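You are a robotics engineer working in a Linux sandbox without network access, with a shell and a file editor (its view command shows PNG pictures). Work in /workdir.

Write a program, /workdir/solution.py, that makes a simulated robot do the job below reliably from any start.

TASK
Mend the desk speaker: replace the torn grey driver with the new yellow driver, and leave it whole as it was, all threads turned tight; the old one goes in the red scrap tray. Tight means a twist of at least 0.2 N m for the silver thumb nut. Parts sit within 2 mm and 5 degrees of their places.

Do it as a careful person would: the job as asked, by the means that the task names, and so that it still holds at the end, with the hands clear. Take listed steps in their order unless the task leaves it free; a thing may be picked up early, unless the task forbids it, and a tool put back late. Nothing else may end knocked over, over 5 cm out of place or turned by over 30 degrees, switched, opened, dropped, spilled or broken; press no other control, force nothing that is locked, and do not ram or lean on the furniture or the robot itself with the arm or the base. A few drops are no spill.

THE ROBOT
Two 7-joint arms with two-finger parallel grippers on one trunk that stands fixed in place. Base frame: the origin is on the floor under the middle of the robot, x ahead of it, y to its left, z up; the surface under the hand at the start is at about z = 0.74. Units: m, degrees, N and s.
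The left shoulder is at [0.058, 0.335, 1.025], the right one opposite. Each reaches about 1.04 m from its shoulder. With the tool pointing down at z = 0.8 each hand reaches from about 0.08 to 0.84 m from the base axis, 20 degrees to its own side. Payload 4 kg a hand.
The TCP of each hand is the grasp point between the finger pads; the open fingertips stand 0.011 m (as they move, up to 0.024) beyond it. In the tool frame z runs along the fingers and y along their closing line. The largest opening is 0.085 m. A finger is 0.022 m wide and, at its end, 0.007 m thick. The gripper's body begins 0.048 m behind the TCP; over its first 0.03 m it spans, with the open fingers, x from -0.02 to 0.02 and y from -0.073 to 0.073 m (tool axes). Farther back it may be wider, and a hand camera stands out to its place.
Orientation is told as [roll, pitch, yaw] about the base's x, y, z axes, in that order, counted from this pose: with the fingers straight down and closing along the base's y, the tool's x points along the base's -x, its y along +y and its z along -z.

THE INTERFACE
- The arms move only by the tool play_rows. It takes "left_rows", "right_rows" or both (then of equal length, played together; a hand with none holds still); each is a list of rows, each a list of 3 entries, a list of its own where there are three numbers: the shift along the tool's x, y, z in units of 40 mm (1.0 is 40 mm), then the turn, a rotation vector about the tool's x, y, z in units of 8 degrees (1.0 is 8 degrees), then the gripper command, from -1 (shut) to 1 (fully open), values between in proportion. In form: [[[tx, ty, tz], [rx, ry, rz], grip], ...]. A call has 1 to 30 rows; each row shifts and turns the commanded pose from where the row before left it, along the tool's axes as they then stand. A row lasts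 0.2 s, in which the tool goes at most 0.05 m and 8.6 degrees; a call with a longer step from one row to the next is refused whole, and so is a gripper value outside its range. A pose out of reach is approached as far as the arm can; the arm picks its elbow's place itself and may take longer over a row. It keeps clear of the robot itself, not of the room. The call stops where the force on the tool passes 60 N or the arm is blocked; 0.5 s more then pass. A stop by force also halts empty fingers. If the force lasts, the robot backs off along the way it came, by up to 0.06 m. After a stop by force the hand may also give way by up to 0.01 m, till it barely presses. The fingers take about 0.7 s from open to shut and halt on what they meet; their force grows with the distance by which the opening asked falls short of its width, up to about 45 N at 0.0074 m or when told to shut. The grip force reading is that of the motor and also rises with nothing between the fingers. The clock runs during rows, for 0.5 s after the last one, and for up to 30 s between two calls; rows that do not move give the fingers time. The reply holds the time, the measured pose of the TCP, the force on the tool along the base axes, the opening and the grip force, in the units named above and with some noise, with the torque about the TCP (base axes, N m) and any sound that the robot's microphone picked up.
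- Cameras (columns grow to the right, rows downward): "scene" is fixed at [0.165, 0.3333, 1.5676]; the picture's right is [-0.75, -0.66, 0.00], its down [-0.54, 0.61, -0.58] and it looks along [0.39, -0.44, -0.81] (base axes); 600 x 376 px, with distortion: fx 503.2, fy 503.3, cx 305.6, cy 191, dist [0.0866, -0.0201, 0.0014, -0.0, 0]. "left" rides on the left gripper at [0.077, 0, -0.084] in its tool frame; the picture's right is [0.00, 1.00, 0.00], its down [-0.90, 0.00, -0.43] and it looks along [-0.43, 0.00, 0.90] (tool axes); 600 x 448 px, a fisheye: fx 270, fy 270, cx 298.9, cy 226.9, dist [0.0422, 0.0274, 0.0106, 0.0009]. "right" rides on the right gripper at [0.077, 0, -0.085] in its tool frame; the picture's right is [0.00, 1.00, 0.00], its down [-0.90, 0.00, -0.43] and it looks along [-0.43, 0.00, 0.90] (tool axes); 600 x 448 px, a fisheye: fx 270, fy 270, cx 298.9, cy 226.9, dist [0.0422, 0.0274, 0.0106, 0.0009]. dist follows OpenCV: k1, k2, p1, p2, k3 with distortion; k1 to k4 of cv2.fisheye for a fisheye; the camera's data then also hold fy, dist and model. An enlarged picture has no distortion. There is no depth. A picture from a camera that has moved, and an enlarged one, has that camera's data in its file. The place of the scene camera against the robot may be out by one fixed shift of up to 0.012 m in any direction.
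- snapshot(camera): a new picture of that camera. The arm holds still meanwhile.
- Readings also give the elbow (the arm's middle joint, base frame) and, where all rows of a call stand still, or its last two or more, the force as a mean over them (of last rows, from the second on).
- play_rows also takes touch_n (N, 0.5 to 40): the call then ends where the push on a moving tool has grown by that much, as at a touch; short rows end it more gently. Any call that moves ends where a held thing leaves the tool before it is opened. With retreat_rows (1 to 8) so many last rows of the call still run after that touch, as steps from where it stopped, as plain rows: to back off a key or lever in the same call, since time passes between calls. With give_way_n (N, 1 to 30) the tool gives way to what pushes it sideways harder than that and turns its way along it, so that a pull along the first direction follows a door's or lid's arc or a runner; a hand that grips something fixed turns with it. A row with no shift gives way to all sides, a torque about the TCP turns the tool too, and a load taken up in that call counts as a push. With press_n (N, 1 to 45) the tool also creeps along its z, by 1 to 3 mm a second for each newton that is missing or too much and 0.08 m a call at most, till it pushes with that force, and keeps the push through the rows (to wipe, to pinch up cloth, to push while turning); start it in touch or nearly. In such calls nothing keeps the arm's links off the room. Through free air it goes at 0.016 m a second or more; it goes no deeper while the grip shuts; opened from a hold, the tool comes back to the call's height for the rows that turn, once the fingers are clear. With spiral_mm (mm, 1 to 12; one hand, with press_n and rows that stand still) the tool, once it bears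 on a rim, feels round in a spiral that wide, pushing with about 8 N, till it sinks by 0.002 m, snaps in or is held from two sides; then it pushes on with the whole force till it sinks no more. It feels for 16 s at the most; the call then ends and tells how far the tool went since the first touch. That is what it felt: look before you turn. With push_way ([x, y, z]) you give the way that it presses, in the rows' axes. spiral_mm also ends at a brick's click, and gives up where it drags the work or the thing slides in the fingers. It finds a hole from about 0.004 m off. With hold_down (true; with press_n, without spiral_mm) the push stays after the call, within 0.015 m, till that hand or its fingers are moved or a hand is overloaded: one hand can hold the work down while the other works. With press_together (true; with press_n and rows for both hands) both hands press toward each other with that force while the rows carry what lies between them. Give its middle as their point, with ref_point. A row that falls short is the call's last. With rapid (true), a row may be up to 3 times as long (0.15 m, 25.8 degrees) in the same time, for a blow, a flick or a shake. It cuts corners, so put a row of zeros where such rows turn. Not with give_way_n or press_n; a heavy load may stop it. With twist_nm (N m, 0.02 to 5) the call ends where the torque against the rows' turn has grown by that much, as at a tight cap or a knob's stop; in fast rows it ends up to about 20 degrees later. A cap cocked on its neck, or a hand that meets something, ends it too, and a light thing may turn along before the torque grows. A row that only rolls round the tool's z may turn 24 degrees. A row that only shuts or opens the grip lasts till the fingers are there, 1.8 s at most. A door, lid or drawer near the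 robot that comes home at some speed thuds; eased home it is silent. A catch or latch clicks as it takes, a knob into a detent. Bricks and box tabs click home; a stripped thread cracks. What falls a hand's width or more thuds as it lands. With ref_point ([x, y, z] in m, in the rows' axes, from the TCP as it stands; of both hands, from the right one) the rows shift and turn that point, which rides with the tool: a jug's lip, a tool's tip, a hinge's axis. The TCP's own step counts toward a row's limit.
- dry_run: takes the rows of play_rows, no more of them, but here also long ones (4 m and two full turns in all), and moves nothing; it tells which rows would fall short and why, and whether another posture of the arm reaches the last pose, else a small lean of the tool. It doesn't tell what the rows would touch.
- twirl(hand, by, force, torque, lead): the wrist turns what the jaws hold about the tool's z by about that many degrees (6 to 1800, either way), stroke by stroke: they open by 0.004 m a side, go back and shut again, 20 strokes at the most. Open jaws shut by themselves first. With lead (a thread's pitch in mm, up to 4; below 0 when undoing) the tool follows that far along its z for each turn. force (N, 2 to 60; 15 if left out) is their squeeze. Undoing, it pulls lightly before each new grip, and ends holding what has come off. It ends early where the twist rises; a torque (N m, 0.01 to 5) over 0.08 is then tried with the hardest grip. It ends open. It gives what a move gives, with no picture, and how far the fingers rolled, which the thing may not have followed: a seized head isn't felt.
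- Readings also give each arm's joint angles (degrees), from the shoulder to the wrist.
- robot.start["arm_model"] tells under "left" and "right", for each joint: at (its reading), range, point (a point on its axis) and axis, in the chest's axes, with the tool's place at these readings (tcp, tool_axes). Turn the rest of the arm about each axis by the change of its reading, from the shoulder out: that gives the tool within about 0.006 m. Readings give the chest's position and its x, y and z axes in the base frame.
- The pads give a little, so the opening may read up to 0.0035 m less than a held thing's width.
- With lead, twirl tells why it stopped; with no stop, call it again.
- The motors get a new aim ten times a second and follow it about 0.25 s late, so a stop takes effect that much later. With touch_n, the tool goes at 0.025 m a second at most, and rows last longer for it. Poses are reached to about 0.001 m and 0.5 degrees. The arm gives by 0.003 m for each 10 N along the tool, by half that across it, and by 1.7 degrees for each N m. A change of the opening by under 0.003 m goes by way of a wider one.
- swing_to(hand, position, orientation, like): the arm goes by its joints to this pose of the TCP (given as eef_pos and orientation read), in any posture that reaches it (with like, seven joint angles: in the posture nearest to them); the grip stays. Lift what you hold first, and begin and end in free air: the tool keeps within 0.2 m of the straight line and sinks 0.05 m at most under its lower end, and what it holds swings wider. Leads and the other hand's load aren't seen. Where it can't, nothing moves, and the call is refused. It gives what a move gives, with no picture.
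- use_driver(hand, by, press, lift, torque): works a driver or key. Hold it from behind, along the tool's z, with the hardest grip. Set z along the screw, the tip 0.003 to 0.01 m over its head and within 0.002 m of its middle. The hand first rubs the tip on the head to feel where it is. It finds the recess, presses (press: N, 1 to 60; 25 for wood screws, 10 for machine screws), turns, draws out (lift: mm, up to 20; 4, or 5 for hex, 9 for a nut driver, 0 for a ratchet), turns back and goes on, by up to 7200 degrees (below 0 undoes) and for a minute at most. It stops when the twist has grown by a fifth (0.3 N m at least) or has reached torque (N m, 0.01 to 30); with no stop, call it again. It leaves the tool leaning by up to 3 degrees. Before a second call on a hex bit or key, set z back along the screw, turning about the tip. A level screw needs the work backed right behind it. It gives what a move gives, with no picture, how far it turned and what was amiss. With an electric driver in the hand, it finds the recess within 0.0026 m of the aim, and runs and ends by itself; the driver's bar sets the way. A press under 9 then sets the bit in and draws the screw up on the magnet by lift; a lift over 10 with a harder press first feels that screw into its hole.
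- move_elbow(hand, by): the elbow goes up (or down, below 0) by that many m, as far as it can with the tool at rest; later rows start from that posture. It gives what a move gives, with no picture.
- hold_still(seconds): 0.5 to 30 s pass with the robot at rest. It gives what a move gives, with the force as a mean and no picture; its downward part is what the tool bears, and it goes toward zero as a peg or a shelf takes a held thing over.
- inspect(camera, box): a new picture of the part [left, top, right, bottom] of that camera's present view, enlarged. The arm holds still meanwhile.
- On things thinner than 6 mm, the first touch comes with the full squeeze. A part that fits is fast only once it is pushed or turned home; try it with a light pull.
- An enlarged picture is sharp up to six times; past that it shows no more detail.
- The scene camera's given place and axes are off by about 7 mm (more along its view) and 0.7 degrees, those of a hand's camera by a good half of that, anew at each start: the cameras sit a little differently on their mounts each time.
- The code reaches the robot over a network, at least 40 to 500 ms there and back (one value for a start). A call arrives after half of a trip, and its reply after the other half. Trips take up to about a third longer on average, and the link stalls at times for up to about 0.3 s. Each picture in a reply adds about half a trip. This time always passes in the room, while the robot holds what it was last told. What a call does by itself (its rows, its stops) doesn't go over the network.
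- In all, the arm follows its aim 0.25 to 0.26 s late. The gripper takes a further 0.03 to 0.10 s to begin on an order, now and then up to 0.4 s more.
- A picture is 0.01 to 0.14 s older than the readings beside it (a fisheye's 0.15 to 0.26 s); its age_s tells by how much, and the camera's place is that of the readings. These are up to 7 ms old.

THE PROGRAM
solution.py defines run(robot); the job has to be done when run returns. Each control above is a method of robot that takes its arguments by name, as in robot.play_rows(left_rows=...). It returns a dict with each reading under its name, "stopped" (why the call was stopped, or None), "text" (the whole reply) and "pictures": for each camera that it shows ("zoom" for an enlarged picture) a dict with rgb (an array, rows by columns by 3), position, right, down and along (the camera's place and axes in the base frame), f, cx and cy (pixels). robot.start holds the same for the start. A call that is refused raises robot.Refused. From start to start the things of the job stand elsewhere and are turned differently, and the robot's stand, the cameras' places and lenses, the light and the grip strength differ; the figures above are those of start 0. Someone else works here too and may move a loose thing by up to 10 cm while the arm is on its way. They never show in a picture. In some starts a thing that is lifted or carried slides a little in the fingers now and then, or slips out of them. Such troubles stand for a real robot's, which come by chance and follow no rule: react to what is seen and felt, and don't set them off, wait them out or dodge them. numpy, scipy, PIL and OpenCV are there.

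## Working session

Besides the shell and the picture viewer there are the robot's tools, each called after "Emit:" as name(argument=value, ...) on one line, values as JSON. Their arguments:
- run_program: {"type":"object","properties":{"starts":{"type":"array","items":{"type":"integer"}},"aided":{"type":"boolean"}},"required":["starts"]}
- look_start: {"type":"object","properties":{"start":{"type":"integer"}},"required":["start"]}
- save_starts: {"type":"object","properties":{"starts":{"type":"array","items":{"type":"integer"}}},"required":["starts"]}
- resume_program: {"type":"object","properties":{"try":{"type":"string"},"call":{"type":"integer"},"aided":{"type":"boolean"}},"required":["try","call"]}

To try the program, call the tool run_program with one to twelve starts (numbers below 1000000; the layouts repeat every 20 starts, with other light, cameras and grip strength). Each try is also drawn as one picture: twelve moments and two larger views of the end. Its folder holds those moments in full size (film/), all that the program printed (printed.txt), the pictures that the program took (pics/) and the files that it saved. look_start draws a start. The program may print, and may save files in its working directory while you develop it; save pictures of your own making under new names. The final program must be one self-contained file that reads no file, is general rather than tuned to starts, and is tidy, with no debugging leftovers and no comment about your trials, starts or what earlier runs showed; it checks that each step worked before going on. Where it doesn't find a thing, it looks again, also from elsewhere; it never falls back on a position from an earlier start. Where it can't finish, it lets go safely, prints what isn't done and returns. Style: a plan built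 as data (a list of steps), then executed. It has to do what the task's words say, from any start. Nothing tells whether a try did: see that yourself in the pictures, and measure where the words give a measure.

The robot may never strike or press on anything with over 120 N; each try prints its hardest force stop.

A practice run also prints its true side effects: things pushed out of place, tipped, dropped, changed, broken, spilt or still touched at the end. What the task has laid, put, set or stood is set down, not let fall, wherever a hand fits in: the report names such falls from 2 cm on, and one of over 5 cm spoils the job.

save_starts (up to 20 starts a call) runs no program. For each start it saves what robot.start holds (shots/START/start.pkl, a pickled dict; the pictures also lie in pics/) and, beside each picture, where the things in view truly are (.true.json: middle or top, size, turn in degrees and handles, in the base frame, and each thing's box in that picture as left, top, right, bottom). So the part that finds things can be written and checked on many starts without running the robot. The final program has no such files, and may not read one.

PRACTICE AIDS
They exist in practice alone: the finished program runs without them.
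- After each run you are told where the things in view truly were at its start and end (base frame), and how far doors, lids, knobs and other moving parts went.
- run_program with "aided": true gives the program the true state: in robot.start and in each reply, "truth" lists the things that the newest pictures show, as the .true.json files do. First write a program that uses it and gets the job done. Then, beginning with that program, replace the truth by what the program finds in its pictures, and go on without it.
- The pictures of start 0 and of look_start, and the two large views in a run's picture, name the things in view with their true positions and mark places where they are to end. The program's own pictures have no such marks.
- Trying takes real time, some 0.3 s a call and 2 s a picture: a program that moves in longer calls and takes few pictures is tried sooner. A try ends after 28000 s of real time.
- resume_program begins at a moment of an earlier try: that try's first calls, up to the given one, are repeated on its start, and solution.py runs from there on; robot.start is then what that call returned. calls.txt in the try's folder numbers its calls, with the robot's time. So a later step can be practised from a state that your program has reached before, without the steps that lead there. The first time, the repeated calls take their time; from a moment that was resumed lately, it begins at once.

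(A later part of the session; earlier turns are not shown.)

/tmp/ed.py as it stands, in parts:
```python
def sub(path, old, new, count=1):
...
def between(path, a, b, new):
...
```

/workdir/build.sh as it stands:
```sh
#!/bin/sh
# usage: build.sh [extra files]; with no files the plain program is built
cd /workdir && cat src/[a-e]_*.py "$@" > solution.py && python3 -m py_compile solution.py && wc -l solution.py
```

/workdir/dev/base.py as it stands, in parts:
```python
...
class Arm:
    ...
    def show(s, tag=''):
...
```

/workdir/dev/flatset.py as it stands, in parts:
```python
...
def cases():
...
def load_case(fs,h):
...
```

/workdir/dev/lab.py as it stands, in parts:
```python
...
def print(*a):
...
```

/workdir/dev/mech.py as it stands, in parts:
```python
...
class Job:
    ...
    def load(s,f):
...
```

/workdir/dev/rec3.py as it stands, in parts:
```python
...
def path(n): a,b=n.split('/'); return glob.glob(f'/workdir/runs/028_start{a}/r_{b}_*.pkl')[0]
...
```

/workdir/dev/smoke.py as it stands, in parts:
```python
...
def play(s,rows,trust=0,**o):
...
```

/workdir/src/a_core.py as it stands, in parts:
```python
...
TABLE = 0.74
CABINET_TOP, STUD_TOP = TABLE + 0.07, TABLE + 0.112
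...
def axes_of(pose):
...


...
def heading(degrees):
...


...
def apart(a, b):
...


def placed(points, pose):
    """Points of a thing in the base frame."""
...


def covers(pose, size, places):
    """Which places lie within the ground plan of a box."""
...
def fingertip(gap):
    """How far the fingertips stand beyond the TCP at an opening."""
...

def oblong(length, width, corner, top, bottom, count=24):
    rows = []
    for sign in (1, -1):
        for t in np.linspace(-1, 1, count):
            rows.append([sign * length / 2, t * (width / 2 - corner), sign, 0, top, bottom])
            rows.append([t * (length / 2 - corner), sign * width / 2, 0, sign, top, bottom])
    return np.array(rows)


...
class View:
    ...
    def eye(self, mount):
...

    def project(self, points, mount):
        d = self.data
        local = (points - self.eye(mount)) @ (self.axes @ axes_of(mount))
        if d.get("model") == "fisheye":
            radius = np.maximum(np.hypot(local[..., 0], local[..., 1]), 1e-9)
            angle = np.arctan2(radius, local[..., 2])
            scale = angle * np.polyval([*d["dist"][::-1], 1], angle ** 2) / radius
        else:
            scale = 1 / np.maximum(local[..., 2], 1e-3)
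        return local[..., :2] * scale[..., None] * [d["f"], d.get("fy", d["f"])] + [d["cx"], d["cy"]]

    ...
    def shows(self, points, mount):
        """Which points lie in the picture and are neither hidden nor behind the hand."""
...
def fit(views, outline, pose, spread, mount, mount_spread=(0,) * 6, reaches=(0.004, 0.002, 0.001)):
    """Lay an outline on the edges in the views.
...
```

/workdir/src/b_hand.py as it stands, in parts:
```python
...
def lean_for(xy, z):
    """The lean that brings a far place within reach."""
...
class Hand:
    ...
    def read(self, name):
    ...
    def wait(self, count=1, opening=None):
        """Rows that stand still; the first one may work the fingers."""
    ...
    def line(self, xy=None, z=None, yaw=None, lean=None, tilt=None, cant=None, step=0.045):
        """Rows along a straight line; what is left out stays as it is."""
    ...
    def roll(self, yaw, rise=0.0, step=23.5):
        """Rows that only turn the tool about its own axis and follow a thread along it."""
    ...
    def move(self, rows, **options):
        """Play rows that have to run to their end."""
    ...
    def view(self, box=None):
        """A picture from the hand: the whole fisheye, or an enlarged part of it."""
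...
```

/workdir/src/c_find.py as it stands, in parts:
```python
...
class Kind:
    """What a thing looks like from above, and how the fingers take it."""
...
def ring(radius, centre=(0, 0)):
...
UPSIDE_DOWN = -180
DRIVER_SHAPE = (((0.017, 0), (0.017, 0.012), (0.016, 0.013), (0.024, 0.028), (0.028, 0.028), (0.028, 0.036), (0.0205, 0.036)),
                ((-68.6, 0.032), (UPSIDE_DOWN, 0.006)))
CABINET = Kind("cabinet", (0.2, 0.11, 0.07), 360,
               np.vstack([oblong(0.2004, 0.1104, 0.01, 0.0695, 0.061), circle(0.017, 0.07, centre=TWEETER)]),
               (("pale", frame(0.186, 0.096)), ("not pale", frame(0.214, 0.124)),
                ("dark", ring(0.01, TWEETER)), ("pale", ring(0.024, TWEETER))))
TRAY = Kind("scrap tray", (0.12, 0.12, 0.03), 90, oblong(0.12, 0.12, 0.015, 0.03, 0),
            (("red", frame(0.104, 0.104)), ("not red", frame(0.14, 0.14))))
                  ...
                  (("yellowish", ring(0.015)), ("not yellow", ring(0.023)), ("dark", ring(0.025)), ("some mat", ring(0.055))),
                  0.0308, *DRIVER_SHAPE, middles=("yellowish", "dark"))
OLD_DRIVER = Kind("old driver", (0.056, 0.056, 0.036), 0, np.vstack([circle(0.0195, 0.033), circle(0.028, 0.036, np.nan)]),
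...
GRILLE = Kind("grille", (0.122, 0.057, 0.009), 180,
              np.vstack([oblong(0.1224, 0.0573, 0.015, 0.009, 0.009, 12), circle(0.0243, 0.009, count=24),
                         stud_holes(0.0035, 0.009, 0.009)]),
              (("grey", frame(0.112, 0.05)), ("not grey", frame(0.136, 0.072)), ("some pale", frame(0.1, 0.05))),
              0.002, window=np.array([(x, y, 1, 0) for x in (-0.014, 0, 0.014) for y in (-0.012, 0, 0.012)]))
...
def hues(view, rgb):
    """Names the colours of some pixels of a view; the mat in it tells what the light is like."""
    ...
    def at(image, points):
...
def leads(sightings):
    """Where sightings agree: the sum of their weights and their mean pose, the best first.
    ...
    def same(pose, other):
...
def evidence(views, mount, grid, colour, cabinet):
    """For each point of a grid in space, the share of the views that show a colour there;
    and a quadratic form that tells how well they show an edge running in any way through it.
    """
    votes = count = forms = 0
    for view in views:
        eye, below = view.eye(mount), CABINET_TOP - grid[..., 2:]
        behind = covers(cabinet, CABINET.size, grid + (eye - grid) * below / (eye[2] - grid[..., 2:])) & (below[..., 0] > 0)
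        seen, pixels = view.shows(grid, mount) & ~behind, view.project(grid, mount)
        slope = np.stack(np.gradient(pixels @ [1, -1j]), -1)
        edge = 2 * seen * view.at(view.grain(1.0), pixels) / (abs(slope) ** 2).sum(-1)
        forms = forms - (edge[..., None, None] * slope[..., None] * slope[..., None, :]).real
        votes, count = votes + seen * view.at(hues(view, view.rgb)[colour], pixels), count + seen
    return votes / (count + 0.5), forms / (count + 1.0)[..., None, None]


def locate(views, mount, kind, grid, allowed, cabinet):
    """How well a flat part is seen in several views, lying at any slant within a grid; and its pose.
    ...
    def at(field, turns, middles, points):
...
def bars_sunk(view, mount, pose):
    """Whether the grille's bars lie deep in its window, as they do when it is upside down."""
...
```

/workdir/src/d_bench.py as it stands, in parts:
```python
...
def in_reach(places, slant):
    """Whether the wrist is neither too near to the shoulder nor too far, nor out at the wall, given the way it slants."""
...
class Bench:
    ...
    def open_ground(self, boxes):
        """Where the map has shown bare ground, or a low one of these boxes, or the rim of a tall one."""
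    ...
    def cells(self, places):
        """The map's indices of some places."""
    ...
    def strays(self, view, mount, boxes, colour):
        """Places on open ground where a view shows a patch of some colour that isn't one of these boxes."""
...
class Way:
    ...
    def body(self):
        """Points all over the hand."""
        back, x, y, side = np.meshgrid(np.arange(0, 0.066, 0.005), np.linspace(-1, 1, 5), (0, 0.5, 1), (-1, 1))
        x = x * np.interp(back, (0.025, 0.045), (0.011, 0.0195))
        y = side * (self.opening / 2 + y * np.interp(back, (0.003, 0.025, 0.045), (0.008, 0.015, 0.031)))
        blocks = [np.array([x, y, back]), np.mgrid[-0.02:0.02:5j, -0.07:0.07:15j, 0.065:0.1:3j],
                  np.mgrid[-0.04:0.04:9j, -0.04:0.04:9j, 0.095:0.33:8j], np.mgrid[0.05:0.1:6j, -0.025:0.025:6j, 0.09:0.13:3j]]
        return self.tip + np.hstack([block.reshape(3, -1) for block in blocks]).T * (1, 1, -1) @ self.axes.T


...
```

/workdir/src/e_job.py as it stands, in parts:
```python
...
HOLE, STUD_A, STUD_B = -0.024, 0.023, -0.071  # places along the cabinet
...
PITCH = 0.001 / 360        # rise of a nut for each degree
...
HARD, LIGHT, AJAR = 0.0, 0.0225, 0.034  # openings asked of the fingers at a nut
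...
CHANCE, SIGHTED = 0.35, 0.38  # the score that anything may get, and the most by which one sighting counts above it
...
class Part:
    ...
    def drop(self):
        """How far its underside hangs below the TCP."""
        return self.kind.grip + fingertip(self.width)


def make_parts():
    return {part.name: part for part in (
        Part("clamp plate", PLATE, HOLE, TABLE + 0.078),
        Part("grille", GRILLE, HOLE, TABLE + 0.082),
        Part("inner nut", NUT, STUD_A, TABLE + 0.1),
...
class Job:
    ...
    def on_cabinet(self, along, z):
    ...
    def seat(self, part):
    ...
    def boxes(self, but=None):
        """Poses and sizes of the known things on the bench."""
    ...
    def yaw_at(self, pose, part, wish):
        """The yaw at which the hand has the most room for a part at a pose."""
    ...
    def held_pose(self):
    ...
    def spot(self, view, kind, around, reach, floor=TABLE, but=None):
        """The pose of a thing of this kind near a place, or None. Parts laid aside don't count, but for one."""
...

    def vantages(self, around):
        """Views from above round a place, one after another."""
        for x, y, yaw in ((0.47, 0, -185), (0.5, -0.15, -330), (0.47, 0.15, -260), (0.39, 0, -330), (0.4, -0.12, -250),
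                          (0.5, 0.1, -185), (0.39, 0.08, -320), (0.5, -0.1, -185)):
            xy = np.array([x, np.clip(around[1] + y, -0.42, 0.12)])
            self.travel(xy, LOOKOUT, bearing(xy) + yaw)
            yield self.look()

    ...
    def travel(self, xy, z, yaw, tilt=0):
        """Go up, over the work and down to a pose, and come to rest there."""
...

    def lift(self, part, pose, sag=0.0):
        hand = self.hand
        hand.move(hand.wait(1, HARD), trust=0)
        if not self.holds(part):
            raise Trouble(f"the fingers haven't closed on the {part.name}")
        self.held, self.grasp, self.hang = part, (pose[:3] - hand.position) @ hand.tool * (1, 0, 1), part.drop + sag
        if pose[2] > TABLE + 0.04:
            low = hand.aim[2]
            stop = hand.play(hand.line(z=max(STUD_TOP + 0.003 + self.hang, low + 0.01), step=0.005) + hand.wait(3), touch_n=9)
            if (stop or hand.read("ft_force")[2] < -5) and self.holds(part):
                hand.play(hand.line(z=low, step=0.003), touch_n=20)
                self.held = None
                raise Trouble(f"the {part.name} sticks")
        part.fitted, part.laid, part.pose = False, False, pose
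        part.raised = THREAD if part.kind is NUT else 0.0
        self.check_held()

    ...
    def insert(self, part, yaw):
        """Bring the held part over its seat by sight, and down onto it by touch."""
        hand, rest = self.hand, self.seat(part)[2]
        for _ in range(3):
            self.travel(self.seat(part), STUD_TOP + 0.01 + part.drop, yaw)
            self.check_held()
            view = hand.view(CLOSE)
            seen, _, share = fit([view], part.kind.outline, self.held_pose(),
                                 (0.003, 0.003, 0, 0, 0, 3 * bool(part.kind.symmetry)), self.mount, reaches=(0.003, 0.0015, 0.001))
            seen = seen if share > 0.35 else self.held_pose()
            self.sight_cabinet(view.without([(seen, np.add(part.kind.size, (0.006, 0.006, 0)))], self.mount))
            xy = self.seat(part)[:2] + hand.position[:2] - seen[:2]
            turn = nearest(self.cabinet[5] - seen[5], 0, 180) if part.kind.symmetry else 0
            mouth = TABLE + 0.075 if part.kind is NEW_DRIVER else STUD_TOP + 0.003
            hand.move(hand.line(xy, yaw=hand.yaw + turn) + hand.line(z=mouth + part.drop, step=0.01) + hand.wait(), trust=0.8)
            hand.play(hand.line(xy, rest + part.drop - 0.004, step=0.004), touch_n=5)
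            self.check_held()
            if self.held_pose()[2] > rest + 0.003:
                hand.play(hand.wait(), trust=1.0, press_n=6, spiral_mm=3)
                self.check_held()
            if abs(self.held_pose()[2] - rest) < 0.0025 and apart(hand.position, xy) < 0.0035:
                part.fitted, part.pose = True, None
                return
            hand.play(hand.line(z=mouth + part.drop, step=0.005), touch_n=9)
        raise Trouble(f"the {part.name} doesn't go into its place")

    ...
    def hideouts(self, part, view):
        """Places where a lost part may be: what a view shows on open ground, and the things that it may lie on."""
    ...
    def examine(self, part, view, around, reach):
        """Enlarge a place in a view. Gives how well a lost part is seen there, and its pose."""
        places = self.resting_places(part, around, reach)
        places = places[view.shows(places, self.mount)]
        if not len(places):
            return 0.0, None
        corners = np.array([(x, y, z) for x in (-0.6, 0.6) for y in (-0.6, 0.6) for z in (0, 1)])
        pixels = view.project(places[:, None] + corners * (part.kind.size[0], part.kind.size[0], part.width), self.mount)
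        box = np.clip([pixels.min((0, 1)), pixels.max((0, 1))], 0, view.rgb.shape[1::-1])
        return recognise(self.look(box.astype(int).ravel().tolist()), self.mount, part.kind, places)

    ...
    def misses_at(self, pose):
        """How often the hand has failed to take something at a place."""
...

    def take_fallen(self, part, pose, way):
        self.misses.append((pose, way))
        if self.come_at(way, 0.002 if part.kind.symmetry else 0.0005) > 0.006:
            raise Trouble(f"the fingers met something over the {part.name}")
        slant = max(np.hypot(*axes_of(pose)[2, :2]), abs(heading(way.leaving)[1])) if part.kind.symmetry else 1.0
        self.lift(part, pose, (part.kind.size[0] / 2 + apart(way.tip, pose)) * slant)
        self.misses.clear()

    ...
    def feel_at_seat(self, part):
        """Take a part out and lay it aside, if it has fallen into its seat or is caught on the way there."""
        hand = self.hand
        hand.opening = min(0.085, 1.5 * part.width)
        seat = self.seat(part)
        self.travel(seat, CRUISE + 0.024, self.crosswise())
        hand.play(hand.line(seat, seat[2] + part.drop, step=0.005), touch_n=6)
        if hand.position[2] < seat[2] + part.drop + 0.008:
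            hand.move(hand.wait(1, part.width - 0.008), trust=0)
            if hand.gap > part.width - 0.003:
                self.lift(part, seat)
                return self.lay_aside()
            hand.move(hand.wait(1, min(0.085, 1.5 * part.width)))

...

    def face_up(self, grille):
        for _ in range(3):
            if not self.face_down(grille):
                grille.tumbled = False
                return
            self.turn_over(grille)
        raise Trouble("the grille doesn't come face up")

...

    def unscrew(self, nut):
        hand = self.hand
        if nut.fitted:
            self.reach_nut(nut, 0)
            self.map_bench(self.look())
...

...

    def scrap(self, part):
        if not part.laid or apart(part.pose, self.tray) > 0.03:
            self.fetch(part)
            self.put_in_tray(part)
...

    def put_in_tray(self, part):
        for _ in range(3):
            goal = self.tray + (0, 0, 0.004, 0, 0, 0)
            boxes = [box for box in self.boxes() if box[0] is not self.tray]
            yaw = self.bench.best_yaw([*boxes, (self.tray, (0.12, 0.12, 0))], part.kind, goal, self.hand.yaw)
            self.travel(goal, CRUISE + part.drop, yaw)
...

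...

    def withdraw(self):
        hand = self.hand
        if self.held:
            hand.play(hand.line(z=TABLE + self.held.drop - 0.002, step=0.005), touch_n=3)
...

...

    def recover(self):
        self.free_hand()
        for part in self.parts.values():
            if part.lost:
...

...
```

```bash
cd /workdir; cp -r src bak/src_047pre; cat dev/ed.py; cat > dev/t_flat2.py <<'E'
from flatset import *
import multiprocessing as mp
def true_pose_err(pose,part,t):
    c=placed(np.array([0,0,part.kind.size[2]/2]),pose); tilt=np.degrees(np.arccos(abs(axes_of(pose)[2,2])))
    return np.linalg.norm(c-t['centre'])*1e3, tilt-min(t['tilt'],180-t['tilt'])
def one(c):
    tag,fs,h=c; job,part,views,t=load_case(fs,h)
    steps=np.arange(-0.2,0.2,0.004)
    axes=part.pose[0]+steps,part.pose[1]+steps,TABLE+np.arange(-0.004,0.16,0.004)
    grid=np.stack(np.meshgrid(*axes,indexing='ij'),-1)
    ground=job.bench.open_ground(job.boxes())[job.bench.cells(grid)]
    out=[]
    for k in range(3):
        score,pose=locate(views,job.mount,part.kind,grid,ground,job.cabinet)
        facing=[v for v in views if (v.position-pose[:3])@axes_of(pose)[:,2]>0.1]
        fitted,_,share=fit(facing,part.kind.outline,pose,(0.002,0.002,0.002,3,3,3),job.mount,reaches=(0.003,0.002,0.0015))
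        out.append(dict(score=score,pose=pose,fitted=fitted,share=share,n=len(facing),err=t and true_pose_err(pose,part,t),ferr=t and true_pose_err(fitted,part,t)))
        if share>.55: break
        ground=ground&(np.linalg.norm(grid-pose[:3],axis=-1)>0.05)
    return tag,part.name,t,out
if __name__=='__main__':
    C=[c for c in cases() if len(sys.argv)<2 or any(a in c[0] for a in sys.argv[1:])]
    with mp.Pool(2) as p: R=p.map(one,C,1)
    pickle.dump(R,open('/tmp/flat2.pkl','wb'))
    good=0
    for tag,name,t,out in R:
        o=out[0]
        if o['share']>.55 and t and o['ferr'][0]<4: good+=1; continue
        print(tag,name[:5],t and t['tilt'],' | '.join('s%.2f sh%.2f n%d e%.0f/%.0f f%.0f/%.0f'%(o['score'],o['share'],o['n'],*(o['err'] or (-1,-1)),*(o['ferr'] or (-1,-1))) for o in out))
    print('good',good,'of',len(R))
E
python3 - <<'E'
import re
p='/workdir/src/c_find.py'; s=open(p).read()
old="""        votes, count = votes + seen * view.at(hues(view, view.rgb)[colour], pixels), count + seen
"""
new="""        colours = hues(view, view.rgb)
        votes, count = votes + seen * view.at(colours[colour] & ~colours["wood"], pixels), count + seen
"""
assert old in s; open(p,'w').write(s.replace(old,new))
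E
cd dev; OMP_NUM_THREADS=1 timeout 570 python3 t_flat2.py 044_ 038_
```

```text
def sub(path, old, new, count=1):
    s=open(path).read()
    assert s.count(old)>=1, ('missing', old[:60])
    assert count!=1 or s.count(old)==1, ('many', old[:60])
    open(path,'w').write(s.replace(old,new))
def between(path, a, b, new):
    s=open(path).read(); i=s.index(a); j=s.index(b,i+len(a)) if b else len(s)
    open(path,'w').write(s[:i]+new+s[j:])
A,B,C,D,E=['/workdir/src/'+n for n in ('a_core.py','b_hand.py','c_find.py','d_bench.py','e_job.py')]
044_start15:168 grill 48 s0.34 sh0.00 n0 e387/27 f387/27 | s0.34 sh0.26 n3 e89/-1 f89/-2 | s0.34 sh0.00 n0 e401/27 f401/27
044_start15:190 grill 48 s0.38 sh0.27 n2 e91/-2 f91/-0 | s0.31 sh0.00 n0 e393/25 f393/25 | s0.29 sh0.00 n0 e392/25 f392/25
044_start15:211 grill 48 s0.40 sh0.00 n0 e96/3 f96/3 | s0.32 sh0.00 n0 e394/28 f394/28 | s0.30 sh0.00 n0 e389/23 f389/23
044_start15:235 grill 48 s0.37 sh0.29 n2 e91/0 f91/1 | s0.30 sh0.00 n0 e392/24 f392/24 | s0.30 sh0.00 n0 e392/24 f392/24
044_start15:256 grill 48 s0.34 sh0.00 n0 e389/27 f389/27 | s0.33 sh0.18 n2 e92/0 f93/1 | s0.32 sh0.00 n0 e390/23 f390/23
044_start15:279 grill 48 s0.39 sh0.21 n2 e92/-1 f91/-1 | s0.31 sh0.00 n0 e390/26 f390/26 | s0.31 sh0.00 n0 e411/26 f411/26
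044_start15:300 grill 48 s0.39 sh0.25 n2 e90/-1 f90/-0 | s0.33 sh0.00 n0 e397/27 f397/27 | s0.30 sh0.00 n0 e390/24 f390/24
044_start15:324 grill 48 s0.38 sh0.24 n2 e90/-0 f88/1 | s0.30 sh0.00 n0 e390/25 f390/25 | s0.30 sh0.00 n0 e392/25 f392/25
044_start15:345 grill 48 s0.34 sh0.00 n0 e388/26 f388/26 | s0.33 sh0.23 n3 e87/-0 f87/-1 | s0.33 sh0.00 n0 e388/24 f388/24
044_start3:240 grill 133 s0.35 sh0.28 n5 e57/16 f55/16 | s0.33 sh0.25 n5 e100/17 f101/18 | s0.28 sh0.32 n5 e144/-1 f143/-1
044_start3:259 grill 133 s0.37 sh0.28 n4 e54/41 f53/41 | s0.33 sh0.45 n8 e131/-45 f130/-43 | s0.32 sh0.22 n4 e71/39 f71/39
044_start3:281 grill 133 s0.35 sh0.25 n4 e63/15 f62/15 | s0.30 sh0.40 n8 e133/-41 f132/-37 | s0.28 sh0.39 n4 e143/1 f144/1
044_start3:304 grill 133 s0.36 sh0.28 n5 e61/14 f60/15 | s0.30 sh0.34 n4 e143/-1 f142/1 | s0.29 sh0.18 n5 e115/14 f115/16
044_start3:323 grill 133 s0.38 sh0.28 n4 e52/40 f51/40 | s0.33 sh0.39 n8 e132/-41 f132/-40 | s0.27 sh0.18 n5 e161/34 f161/33
044_start7:229 grill 90 s0.36 sh0.38 n4 e36/-11 f35/-10 | s0.28 sh0.26 n5 e123/-45 f122/-44 | s0.29 sh0.21 n5 e98/-28 f98/-28
044_start7:248 grill 90 s0.33 sh0.30 n5 e74/-36 f75/-36 | s0.27 sh0.38 n2 e63/-2 f64/-2 | s0.26 sh0.24 n4 e120/-32 f120/-31
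044_start7:267 grill 90 s0.33 sh0.27 n5 e43/-12 f43/-12 | s0.29 sh0.41 n8 e122/-86 f121/-85 | s0.26 sh0.19 n5 e172/-1 f172/-1
044_start7:286 grill 90 s0.33 sh0.26 n5 e47/-13 f48/-13 | s0.29 sh0.41 n8 e124/-79 f123/-77 | s0.26 sh0.28 n4 e120/-33 f119/-32
044_start7:305 grill 90 s0.32 sh0.30 n5 e72/-36 f72/-36 | s0.29 sh0.18 n4 e58/-2 f58/-2 | s0.28 sh0.00 n0 e166/-1 f166/-1
good 44 of 63
```

```bash
cd /workdir/dev; cp /tmp/flat2.pkl /tmp/flat2_a.pkl; OMP_NUM_THREADS=1 timeout 575 python3 t_flat2.py 040_ ; python3 - <<'E'
import pickle,numpy as np
R=pickle.load(open('/tmp/flat2.pkl','rb'))+pickle.load(open('/tmp/flat2_a.pkl','rb'))
T=[(o['score'],o['share']) for _,_,t,out in R for o in out if t and o['ferr'][0]<8]
F=[(o['score'],o['share']) for _,_,t,out in R for o in out if t and o['ferr'][0]>=8]
print('true lowest scores',np.round(sorted(T)[:12],2).tolist()); print('true lowest shares',np.round(sorted(T,key=lambda x:x[1])[:12],2).tolist())
print('false highest scores',np.round(sorted(F)[-8:],2).tolist()); print('false highest shares',np.round(sorted(F,key=lambda x:x[1])[-8:],2).tolist())
E
```

```text
040_start12:613 clamp 175 s0.52 sh0.47 n8 e5/-3 f2/-1 | s0.29 sh0.16 n4 e63/52 f62/51 | s0.27 sh0.25 n5 e173/79 f173/81
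040_start4:629 grill 180 s0.31 sh0.41 n8 e861/2 f861/4 | s0.25 sh0.22 n3 e832/87 f832/88 | s0.25 sh0.21 n4 e896/45 f895/46
040_start4:648 grill 180 s0.30 sh0.40 n8 e863/3 f861/4 | s0.26 sh0.17 n6 e842/80 f842/80 | s0.25 sh0.17 n5 e865/67 f865/68
040_start4:667 grill 180 s0.32 sh0.41 n8 e863/3 f861/4 | s0.25 sh0.20 n6 e859/79 f860/79 | s0.25 sh0.17 n4 e876/89 f876/88
040_start4:686 grill 180 s0.32 sh0.43 n8 e862/4 f861/5 | s0.27 sh0.11 n6 e840/79 f841/79 | s0.25 sh0.17 n4 e874/89 f873/89
good 85 of 90
true lowest scores [[0.35, 0.78], [0.39, 0.69], [0.4, 0.72], [0.4, 0.84], [0.42, 0.77], [0.43, 0.8], [0.43, 0.79], [0.43, 0.93], [0.45, 0.79], [0.45, 0.85], [0.46, 0.74], [0.47, 0.82]]
true lowest shares [[0.52, 0.47], [0.58, 0.62], [0.59, 0.64], [0.55, 0.65], [0.51, 0.66], [0.65, 0.66], [0.63, 0.67], [0.64, 0.68], [0.54, 0.68], [0.61, 0.68], [0.39, 0.69], [0.64, 0.69]]
false highest scores [[0.37, 0.29], [0.37, 0.28], [0.38, 0.27], [0.38, 0.28], [0.38, 0.24], [0.39, 0.21], [0.39, 0.25], [0.4, 0.0]]
false highest shares [[0.3, 0.4], [0.3, 0.4], [0.29, 0.41], [0.32, 0.41], [0.31, 0.41], [0.29, 0.41], [0.32, 0.43], [0.33, 0.45]]
```

```bash
cd /workdir; python3 - <<'E'
import sys; sys.path.insert(0,'dev')
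from ed import *
between(E,"        fitted, _, share = fit(facing,","        lowest = placed(","""        pose, _, share = fit(facing, part.kind.outline, pose, (0.002, 0.002, 0.002, 3, 3, 3), self.mount,
                             reaches=(0.003, 0.002, 0.0015))
        if score + share < 0.88:
            return None
""")
E
cat src/[a-e]_*.py > /tmp/all.py; awk 'length>120{print FILENAME":"FNR": "length}' src/*.py | wc -l; awk 'length>120{print FILENAME":"FNR": "$0}' src/*.py; python3 -m pyflakes /tmp/all.py 2>&1 | head; python3 - <<'E'
import ast,re,collections
s=open('/tmp/all.py').read(); t=ast.parse(s)
names=set()
for n in ast.walk(t):
    if isinstance(n,(ast.FunctionDef,ast.ClassDef)): names.add(n.name)
    if isinstance(n,ast.Name) and isinstance(n.ctx,ast.Store): names.add(n.id)
    if isinstance(n,ast.Attribute) and isinstance(n.ctx,ast.Store): names.add(n.attr)
    if isinstance(n,ast.arg): names.add(n.arg)
w=collections.Counter(re.findall(r'\w+',s))
print('once:',[n for n in names if w[n]<2])
for f in ast.walk(t):
    if isinstance(f,ast.FunctionDef):
        st={n.id for n in ast.walk(f) if isinstance(n,ast.Name) and isinstance(n.ctx,ast.Store)}|{a.arg for a in f.args.args}
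        ld={n.id for n in ast.walk(f) if isinstance(n,ast.Name) and isinstance(n.ctx,ast.Load)}
        u=st-ld-{'_','self'}
        if u: print(f.name,u)
print('no doc:',[f.name for f in ast.walk(t) if isinstance(f,ast.FunctionDef) and not ast.get_docstring(f) and f.end_lineno-f.lineno>5])
E
```

```text
34
src/b_hand.py:6:     """The tool's axes at a yaw: leaning away from the shoulder, tilted about the fingers' closing line and canted along it."""
src/c_find.py:35: DRIVER_SHAPE = (((0.017, 0), (0.017, 0.012), (0.016, 0.013), (0.024, 0.028), (0.028, 0.028), (0.028, 0.036), (0.0205, 0.036)),
src/c_find.py:44:                   (("yellowish", ring(0.015)), ("not yellow", ring(0.023)), ("dark", ring(0.025)), ("some mat", ring(0.055))),
src/c_find.py:46: OLD_DRIVER = Kind("old driver", (0.056, 0.056, 0.036), 0, np.vstack([circle(0.0195, 0.033), circle(0.028, 0.036, np.nan)]),
src/c_find.py:147:     """How well the edges and the colour of a round part are seen that lies in any way on one of these places; and its pose.
src/c_find.py:169:                 along = (view.project(middle + edges + 1e-4 * ways, mount) - view.project(middle + edges, mount)) @ [1, -1j]
src/c_find.py:189:             weights, poses = zip(*{side: (weight, other) for weight, side, other in sightings if same(pose, other)}.values())
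src/c_find.py:201:         behind = covers(cabinet, CABINET.size, grid + (eye - grid) * below / (eye[2] - grid[..., 2:])) & (below[..., 0] > 0)
src/d_bench.py:11:     """Discs that bound the open hand and its line of sight: height over the fingertips, x and y in the tool's axes, radius."""
src/d_bench.py:22:     """Whether the wrist is neither too near to the shoulder nor too far, nor out at the wall, given the way it slants."""
src/d_bench.py:115:         allowed = np.all([in_reach(places, heading(tilt)[1] * heading(yaws + twist).T[:, None]) for tilt, _, twist in stances], 0)
src/d_bench.py:174:                   np.mgrid[-0.04:0.04:9j, -0.04:0.04:9j, 0.095:0.33:8j], np.mgrid[0.05:0.1:6j, -0.025:0.025:6j, 0.09:0.13:3j]]
src/d_bench.py:239:         aside = np.linalg.norm(local, axis=-1) - size[0] / 2 if size[0] == size[1] else (local - np.divide(size[:2], 2)).max(-1)
src/e_job.py:64:         self.held = self.grasp = self.hang = None  # the held part, its place in the tool's axes and its depth below the TCP
src/e_job.py:81:         return [(self.cabinet, CABINET.size), (self.on_cabinet(HOLE, TABLE), (0.125, 0.06, 0.091)), (self.tray, TRAY.size),
src/e_job.py:123:                 pose, _, share = fit([view], kind.outline, pose, (0.005, 0.005, 0, 0, 0, 4 * bool(kind.symmetry)), self.mount)
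src/e_job.py:211:             self.travel(guess, guess[2] + part.kind.size[2] + 0.028 + fingertip(part.width), self.yaw_at(guess, part, wish))
src/e_job.py:224:         hand.move(hand.line(pose, pose[2] + part.kind.size[2] + 0.006 + fingertip(part.width), yaw, step=0.02), trust=0.5)
src/e_job.py:249:             stop = hand.play(hand.line(z=max(STUD_TOP + 0.003 + self.hang, low + 0.01), step=0.005) + hand.wait(3), touch_n=9)
src/e_job.py:302:                                  (0.003, 0.003, 0, 0, 0, 3 * bool(part.kind.symmetry)), self.mount, reaches=(0.003, 0.0015, 0.001))
src/e_job.py:308:             hand.move(hand.line(xy, yaw=hand.yaw + turn) + hand.line(z=mouth + part.drop, step=0.01) + hand.wait(), trust=0.8)
src/e_job.py:327:         places = [part.pose, *strays[:6], self.tray, self.on_cabinet(0.05, TABLE), self.on_cabinet(-0.05, TABLE), *flats]
src/e_job.py:352:         pixels = view.project(places[:, None] + corners * (part.kind.size[0], part.kind.size[0], part.width), self.mount)
src/e_job.py:357:         """The pose of a lost round part, or None. It has to be seen from two sides at least; red on red counts little."""
src/e_job.py:360:             places = [(pose, 0.015) for _, pose in leads(sightings)[:3]] + [(place, 0.054) for place in self.hideouts(part, view)]
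src/e_job.py:365:                     sightings.append((np.clip(score - doubt, 0.001, SIGHTED) / (1 + self.misses_at(pose) / 2), side, pose))
src/e_job.py:387:         """Look for a lost part from all sides of where it was lost; if that is in vain, round its seat the next time."""
src/e_job.py:419:         """Bring the fingers along their axis to a way's point, feeling for anything in the way. Gives how far they fall short."""
src/e_job.py:498:         return bars_sunk(view, self.mount, fit([view], GRILLE.outline, grille.pose, (0.003, 0.003, 0, 0, 0, 2), self.mount)[0])
src/e_job.py:549:             rows = hand.wait(1, AJAR) + hand.line(seat, seat[2] + nut.drop) + hand.roll(high if by < 0 else low) + hand.wait()
src/e_job.py:560:         stop = hand.play(hand.roll(start + by, 0 if pressing else by * PITCH), trust=1.0 if pressing else 0.15, **options)
src/e_job.py:621:                                  (0.004, 0.004, 0.006, 0.5, 0.5, 0.5), (0.012, 0.008, 0.005, 0.003, 0.002, 0.001, 0.001))
src/e_job.py:659:         tray, seen = self.spot(view, TRAY, part.pose, 0.05), self.spot(view, part.kind, part.pose, 0.05, TABLE + 0.004, part)
src/e_job.py:679:         self.hand.move(self.hand.line(self.tray[:2] - outward) + self.hand.line(z=z, lean=lean_for(self.tray, z), step=0.022))
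python3.13: No module named pyflakes
once: []
search {'score'}
no doc: ['oblong', 'make_parts', 'run', 'project', 'rate', '__init__', 'lift', 'take_fallen', 'face_up', 'unscrew', 'scrap', 'put_in_tray', 'recover']
```

```bash
cd /workdir; python3 - <<'EOF'
import sys; sys.path.insert(0,'dev')
from ed import *
# a_core
sub(A,'''def oblong(length, width, corner, top, bottom, count=24):
''','''def oblong(length, width, corner, top, bottom, count=24):
    """The same for the straight sides of a rectangle."""
''')
sub(A,'''    def project(self, points, mount):
''','''    def project(self, points, mount):
        """The pixels at which some points of the base frame show."""
''')
# b_hand
sub(B,'''    """The tool's axes at a yaw: leaning away from the shoulder, tilted about the fingers' closing line and canted along it."""
''','''    """The tool's axes at a yaw: leaning away from the shoulder, tilted about the closing line and canted along it."""
''')
# c_find
sub(C,'''DRIVER_SHAPE = (((0.017, 0), (0.017, 0.012), (0.016, 0.013), (0.024, 0.028), (0.028, 0.028), (0.028, 0.036), (0.0205, 0.036)),
                ((-68.6, 0.032), (UPSIDE_DOWN, 0.006)))
''','''DRIVER_PROFILE = ((0.017, 0), (0.017, 0.012), (0.016, 0.013), (0.024, 0.028), (0.028, 0.028), (0.028, 0.036),
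                  (0.0205, 0.036))
DRIVER_LIES = ((-68.6, 0.032), (UPSIDE_DOWN, 0.006))
''')
sub(C,'''("dark", ring(0.025)), ("some mat", ring(0.055))),
''','''("dark", ring(0.025)),
                   ("some mat", ring(0.055))),
''')
sub(C,'*DRIVER_SHAPE','DRIVER_PROFILE, DRIVER_LIES',2)
sub(C,'''OLD_DRIVER = Kind("old driver", (0.056, 0.056, 0.036), 0, np.vstack(''','''OLD_DRIVER = Kind("old driver", (0.056, 0.056, 0.036), 0,
                  np.vstack(''')
sub(C,'''    """How well the edges and the colour of a round part are seen that lies in any way on one of these places; and its pose.
''','''    """How well a round part is seen, by its edges and colour, lying in any way on one of these places; and its pose.
''')
sub(C,'''                along = (view.project(middle + edges + 1e-4 * ways, mount) - view.project(middle + edges, mount)) @ [1, -1j]
''','''                start, end = view.project(middle + np.array([edges, edges + 1e-4 * ways]), mount)
                along = (end - start) @ [1, -1j]
''')
sub(C,'''            weights, poses = zip(*{side: (weight, other) for weight, side, other in sightings if same(pose, other)}.values())
''','''            by_side = {side: (weight, other) for weight, side, other in sightings if same(pose, other)}
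            weights, poses = zip(*by_side.values())
''')
sub(C,'''        eye, below = view.eye(mount), CABINET_TOP - grid[..., 2:]
        behind = covers(cabinet, CABINET.size, grid + (eye - grid) * below / (eye[2] - grid[..., 2:])) & (below[..., 0] > 0)
''','''        sight, below = view.eye(mount) - grid, CABINET_TOP - grid[..., 2]
        behind = covers(cabinet, CABINET.size, grid + sight * (below / sight[..., 2])[..., None]) & (below > 0)
''')
# d_bench
sub(D,'''    """Discs that bound the open hand and its line of sight: height over the fingertips, x and y in the tool's axes, radius."""
''','''    """Discs that bound the open hand and its line of sight: height over the fingertips, tool x, tool y, radius."""
''')
sub(D,'''    """Whether the wrist is neither too near to the shoulder nor too far, nor out at the wall, given the way it slants."""
''','''    """Whether the wrist of a hand that slants some way keeps a fair distance from the shoulder, and off the wall."""
''')
sub(D,'''        allowed = np.all([in_reach(places, heading(tilt)[1] * heading(yaws + twist).T[:, None]) for tilt, _, twist in stances], 0)
''','''        allowed = np.all([in_reach(places, heading(tilt)[1] * heading(yaws + twist).T[:, None])
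                          for tilt, _, twist in stances], 0)
''')
sub(D,'''        blocks = [np.array([x, y, back]), np.mgrid[-0.02:0.02:5j, -0.07:0.07:15j, 0.065:0.1:3j],
                  np.mgrid[-0.04:0.04:9j, -0.04:0.04:9j, 0.095:0.33:8j], np.mgrid[0.05:0.1:6j, -0.025:0.025:6j, 0.09:0.13:3j]]
''','''        blocks = [np.array([x, y, back]),                                 # fingers
                  np.mgrid[-0.02:0.02:5j, -0.07:0.07:15j, 0.065:0.1:3j],  # knuckles
                  np.mgrid[-0.04:0.04:9j, -0.04:0.04:9j, 0.095:0.33:8j],  # wrist
                  np.mgrid[0.05:0.1:6j, -0.025:0.025:6j, 0.09:0.13:3j]]   # camera
''')
sub(D,'''        aside = np.linalg.norm(local, axis=-1) - size[0] / 2 if size[0] == size[1] else (local - np.divide(size[:2], 2)).max(-1)
''','''        half = np.divide(size[:2], 2)
        aside = np.linalg.norm(local, axis=-1) - half[0] if half[0] == half[1] else (local - half).max(-1)
''')
# e_job
sub(E,'''        self.held = self.grasp = self.hang = None  # the held part, its place in the tool's axes and its depth below the TCP
        self.misses, self.bad_plots, self.last_drag = [], [], np.zeros(3)
''','''        self.held = None              # the part in the right hand,
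        self.grasp = None             # its place in the tool's axes
        self.hang = None              # and how far it hangs below the TCP
        self.misses = []              # places and ways in which a fallen part wasn't caught
        self.bad_plots = []           # places on the mat that the arm didn't reach
        self.last_drag = np.zeros(3)
''')
sub(E,'''        return [(self.cabinet, CABINET.size), (self.on_cabinet(HOLE, TABLE), (0.125, 0.06, 0.091)), (self.tray, TRAY.size),
''','''        return [(self.cabinet, CABINET.size), (self.tray, TRAY.size),
                (self.on_cabinet(HOLE, TABLE), (0.125, 0.06, 0.091)),
''')
sub(E,'''                pose, _, share = fit([view], kind.outline, pose, (0.005, 0.005, 0, 0, 0, 4 * bool(kind.symmetry)), self.mount)
''','''                spread = (0.005, 0.005, 0, 0, 0, 4 * bool(kind.symmetry))
                pose, _, share = fit([view], kind.outline, pose, spread, self.mount)
''')
sub(E,'''    def vantages(self, around):
''','''    def measure(self, view, kind, pose):
        """The pose of an upright thing that is known within a few millimetres, and how much of its outline shows."""
        spread = (0.003, 0.003, 0, 0, 0, 2.5 * bool(kind.symmetry))
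        pose, _, share = fit([view], kind.outline, pose, spread, self.mount, reaches=(0.003, 0.0015, 0.001))
        return pose, share

    def vantages(self, around):
''')
sub(E,'''            self.travel(guess, guess[2] + part.kind.size[2] + 0.028 + fingertip(part.width), self.yaw_at(guess, part, wish))
''','''            self.travel(guess, guess[2] + part.hover + 0.028, self.yaw_at(guess, part, wish))
''')
sub(E,'''        hand.move(hand.line(pose, pose[2] + part.kind.size[2] + 0.006 + fingertip(part.width), yaw, step=0.02), trust=0.5)
''','''        hand.move(hand.line(pose, pose[2] + part.hover + 0.006, yaw, step=0.02), trust=0.5)
''')
sub(E,'''        return self.kind.grip + fingertip(self.width)
''','''        return self.kind.grip + fingertip(self.width)

    @property
    def hover(self):
        """How far the TCP is above its underside when the fingertips are level with its top."""
        return self.kind.size[2] + fingertip(self.width)
''')
sub(E,'''            low = hand.aim[2]
            stop = hand.play(hand.line(z=max(STUD_TOP + 0.003 + self.hang, low + 0.01), step=0.005) + hand.wait(3), touch_n=9)
''','''            low, high = hand.aim[2], max(STUD_TOP + 0.003 + self.hang, hand.aim[2] + 0.01)
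            stop = hand.play(hand.line(z=high, step=0.005) + hand.wait(3), touch_n=9)
''')
sub(E,'''            seen, _, share = fit([view], part.kind.outline, self.held_pose(),
                                 (0.003, 0.003, 0, 0, 0, 3 * bool(part.kind.symmetry)), self.mount, reaches=(0.003, 0.0015, 0.001))
''','''            seen, share = self.measure(view, part.kind, self.held_pose())
''')
sub(E,'''            hand.move(hand.line(xy, yaw=hand.yaw + turn) + hand.line(z=mouth + part.drop, step=0.01) + hand.wait(), trust=0.8)
''','''            rows = hand.line(xy, yaw=hand.yaw + turn) + hand.line(z=mouth + part.drop, step=0.01) + hand.wait()
            hand.move(rows, trust=0.8)
''')
sub(E,'''        places = [part.pose, *strays[:6], self.tray, self.on_cabinet(0.05, TABLE), self.on_cabinet(-0.05, TABLE), *flats]
''','''        halves = [self.on_cabinet(along, TABLE) for along in (0.05, -0.05)]
        places = [part.pose, *strays[:6], self.tray, *halves, *flats]
''')
sub(E,'''        corners = np.array([(x, y, z) for x in (-0.6, 0.6) for y in (-0.6, 0.6) for z in (0, 1)])
        pixels = view.project(places[:, None] + corners * (part.kind.size[0], part.kind.size[0], part.width), self.mount)
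''','''        corners = part.width * np.array(list(product((-0.6, 0.6), (-0.6, 0.6), (0, 1))))
        pixels = view.project(places[:, None] + corners, self.mount)
''')
sub(E,'''        """The pose of a lost round part, or None. It has to be seen from two sides at least; red on red counts little."""
''','''        """The pose of a lost round part, or None. It has to be seen from two sides; red on red counts little."""
''')
sub(E,'''            places = [(pose, 0.015) for _, pose in leads(sightings)[:3]] + [(place, 0.054) for place in self.hideouts(part, view)]
''','''            places = [(pose, 0.015) for _, pose in leads(sightings)[:3]]
            places += [(place, 0.054) for place in self.hideouts(part, view)]
''')
sub(E,'''                    sightings.append((np.clip(score - doubt, 0.001, SIGHTED) / (1 + self.misses_at(pose) / 2), side, pose))
''','''                    worth = np.clip(score - doubt, 0.001, SIGHTED) / (1 + self.misses_at(pose) / 2)
                    sightings.append((worth, side, pose))
''')
sub(E,'''        """Look for a lost part from all sides of where it was lost; if that is in vain, round its seat the next time."""
''','''        """Look for a lost part from all sides of where it was lost; if that is in vain, round its seat next time."""
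''')
sub(E,'''        """Bring the fingers along their axis to a way's point, feeling for anything in the way. Gives how far they fall short."""
''','''        """Bring the fingers along their axis to a way's point, by touch. Gives how far they fall short."""
''')
sub(E,'''        return bars_sunk(view, self.mount, fit([view], GRILLE.outline, grille.pose, (0.003, 0.003, 0, 0, 0, 2), self.mount)[0])
''','''        pose, _, _ = fit([view], GRILLE.outline, grille.pose, (0.003, 0.003, 0, 0, 0, 2), self.mount)
        return bars_sunk(view, self.mount, pose)
''')
sub(E,'''            rows = hand.wait(1, AJAR) + hand.line(seat, seat[2] + nut.drop) + hand.roll(high if by < 0 else low) + hand.wait()
''','''            rows += hand.wait(1, AJAR) + hand.line(seat, seat[2] + nut.drop)
            rows += hand.roll(high if by < 0 else low) + hand.wait()
''')
sub(E,'''        stop = hand.play(hand.roll(start + by, 0 if pressing else by * PITCH), trust=1.0 if pressing else 0.15, **options)
''','''        rows = hand.roll(start + by, 0 if pressing else by * PITCH)
        stop = hand.play(rows, trust=1.0 if pressing else 0.15, **options)
''')
sub(E,'''                                 (0.004, 0.004, 0.006, 0.5, 0.5, 0.5), (0.012, 0.008, 0.005, 0.003, 0.002, 0.001, 0.001))
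''','''                                 mount_spread=(0.004, 0.004, 0.006, 0.5, 0.5, 0.5),
                                 reaches=(0.012, 0.008, 0.005, 0.003, 0.002, 0.001, 0.001))
''')
sub(E,'''        tray, seen = self.spot(view, TRAY, part.pose, 0.05), self.spot(view, part.kind, part.pose, 0.05, TABLE + 0.004, part)
''','''        tray = self.spot(view, TRAY, part.pose, 0.05)
        seen = self.spot(view, part.kind, part.pose, 0.05, TABLE + 0.004, part)
''')
sub(E,'''    def put_in_tray(self, part):
        for _ in range(3):''','''    def put_in_tray(self, part):
        """Set the held part down in the middle of the tray, following that if it has been shifted."""
        hand = self.hand
        for _ in range(3):''')
sub(E,'''(0.12, 0.12, 0))], part.kind, goal, self.hand.yaw)''','''(0.12, 0.12, 0))], part.kind, goal, hand.yaw)''')
sub(E,'''        self.hand.move(self.hand.line(self.tray[:2] - outward) + self.hand.line(z=z, lean=lean_for(self.tray, z), step=0.022))
''','''        hand.move(hand.line(self.tray[:2] - outward) + hand.line(z=z, lean=lean_for(self.tray, z), step=0.022))
''')
sub(E,'''        seat = self.seat(part)
        seen, _, share = fit([view], part.kind.outline, seat, (0.003, 0.003, 0, 0, 0, 2 * bool(part.kind.symmetry)),
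                             self.mount, reaches=(0.003, 0.0015, 0.001))
        return share > 0.3 and apart(seen, seat) < 0.003
''','''        seen, share = self.measure(view, part.kind, self.seat(part))
        return share > 0.3 and apart(seen, self.seat(part)) < 0.003
''')
sub(E,'''    def lift(self, part, pose, sag=0.0):
''','''    def lift(self, part, pose, sag=0.0):
        """Close on a part; one on the cabinet is drawn off it gently. A slanting one hangs lower by its sag."""
''')
sub(E,'''    def take_fallen(self, part, pose, way):
''','''    def take_fallen(self, part, pose, way):
        """Take a fallen part in some way; it counts as a miss until the part is held."""
''')
sub(E,'''    def face_up(self, grille):
''','''    def face_up(self, grille):
        """See to it that a grille that has fallen lies face up again."""
''')
sub(E,'''    def unscrew(self, nut):
''','''    def unscrew(self, nut):
        """Break a nut loose, turn it off its stud and lay it aside."""
''')
sub(E,'''    def scrap(self, part):
''','''    def scrap(self, part):
        """Put a part into the tray, and see that it lies there."""
''')
sub(E,'''    def recover(self):
''','''    def recover(self):
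        """Get back to an empty hand, with every part either on the cabinet or upright on the mat."""
''')
sub(E,'''    def withdraw(self):
''','''    def withdraw(self):
        """Take the empty hand up, clear of the work."""
''')
EOF
awk 'length>120{print FILENAME":"FNR": "$0}' src/*.py; ./build.sh; cat dev/smoke.py | head -30
```

```text
1735 solution.py
# runs the recovery code against a stand-in robot with recorded pictures, to catch plain errors
from lib import *
exec(compile(open('/workdir/src/e_job.py').read(),'e_job','exec'))
R='/workdir/runs/028_start17/'
S=pickle.load(open(sorted(glob.glob(R+'s_*.pkl'))[3],'rb'))
wide=load(glob.glob(R+'z_028_*')[0]); zoom=load(glob.glob(R+'z_030_*')[0])
class Fake:
    class Refused(Exception): pass
    start=wide.extra['last']
job=Job(Fake()); job.mount,job.cabinet,job.tray=S['mount'],S['cabinet'],S['tray']; job.bench.mat,job.bench.bare,job.bench.ever_bare=S['bench']
def view(s,box=None):
    if box is not None: print('box',box)
    return copy(wide if box is None else zoom)
def play(s,rows,trust=0,**o):
    s.reply=dict(s.reply); s.reply['right_eef_pos']=s.aim; s.reply['right_finger_gap']=max(s.opening,0.055); return 'touch' if o.get('touch_n')==3 else None
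Hand.view,Hand.play=view,play
job.parts['new driver'].pose=np.array([.52,-.348,TABLE,0,0,0]); p=job.parts[sys.argv[1]]; p.lost=True; p.fitted=False; p.pose=np.array([.374,-.196,TABLE,0,0,0])
t=time.time()
try: print(job.hunt(p)); job.retrieve(p) if len(sys.argv)>2 else 0
except Trouble as e: print(e)
print(time.time()-t)
```

```bash
cd /workdir; ./build.sh dev/hook.py; cp -r src bak/src_047
```

```text
1812 solution.py
```

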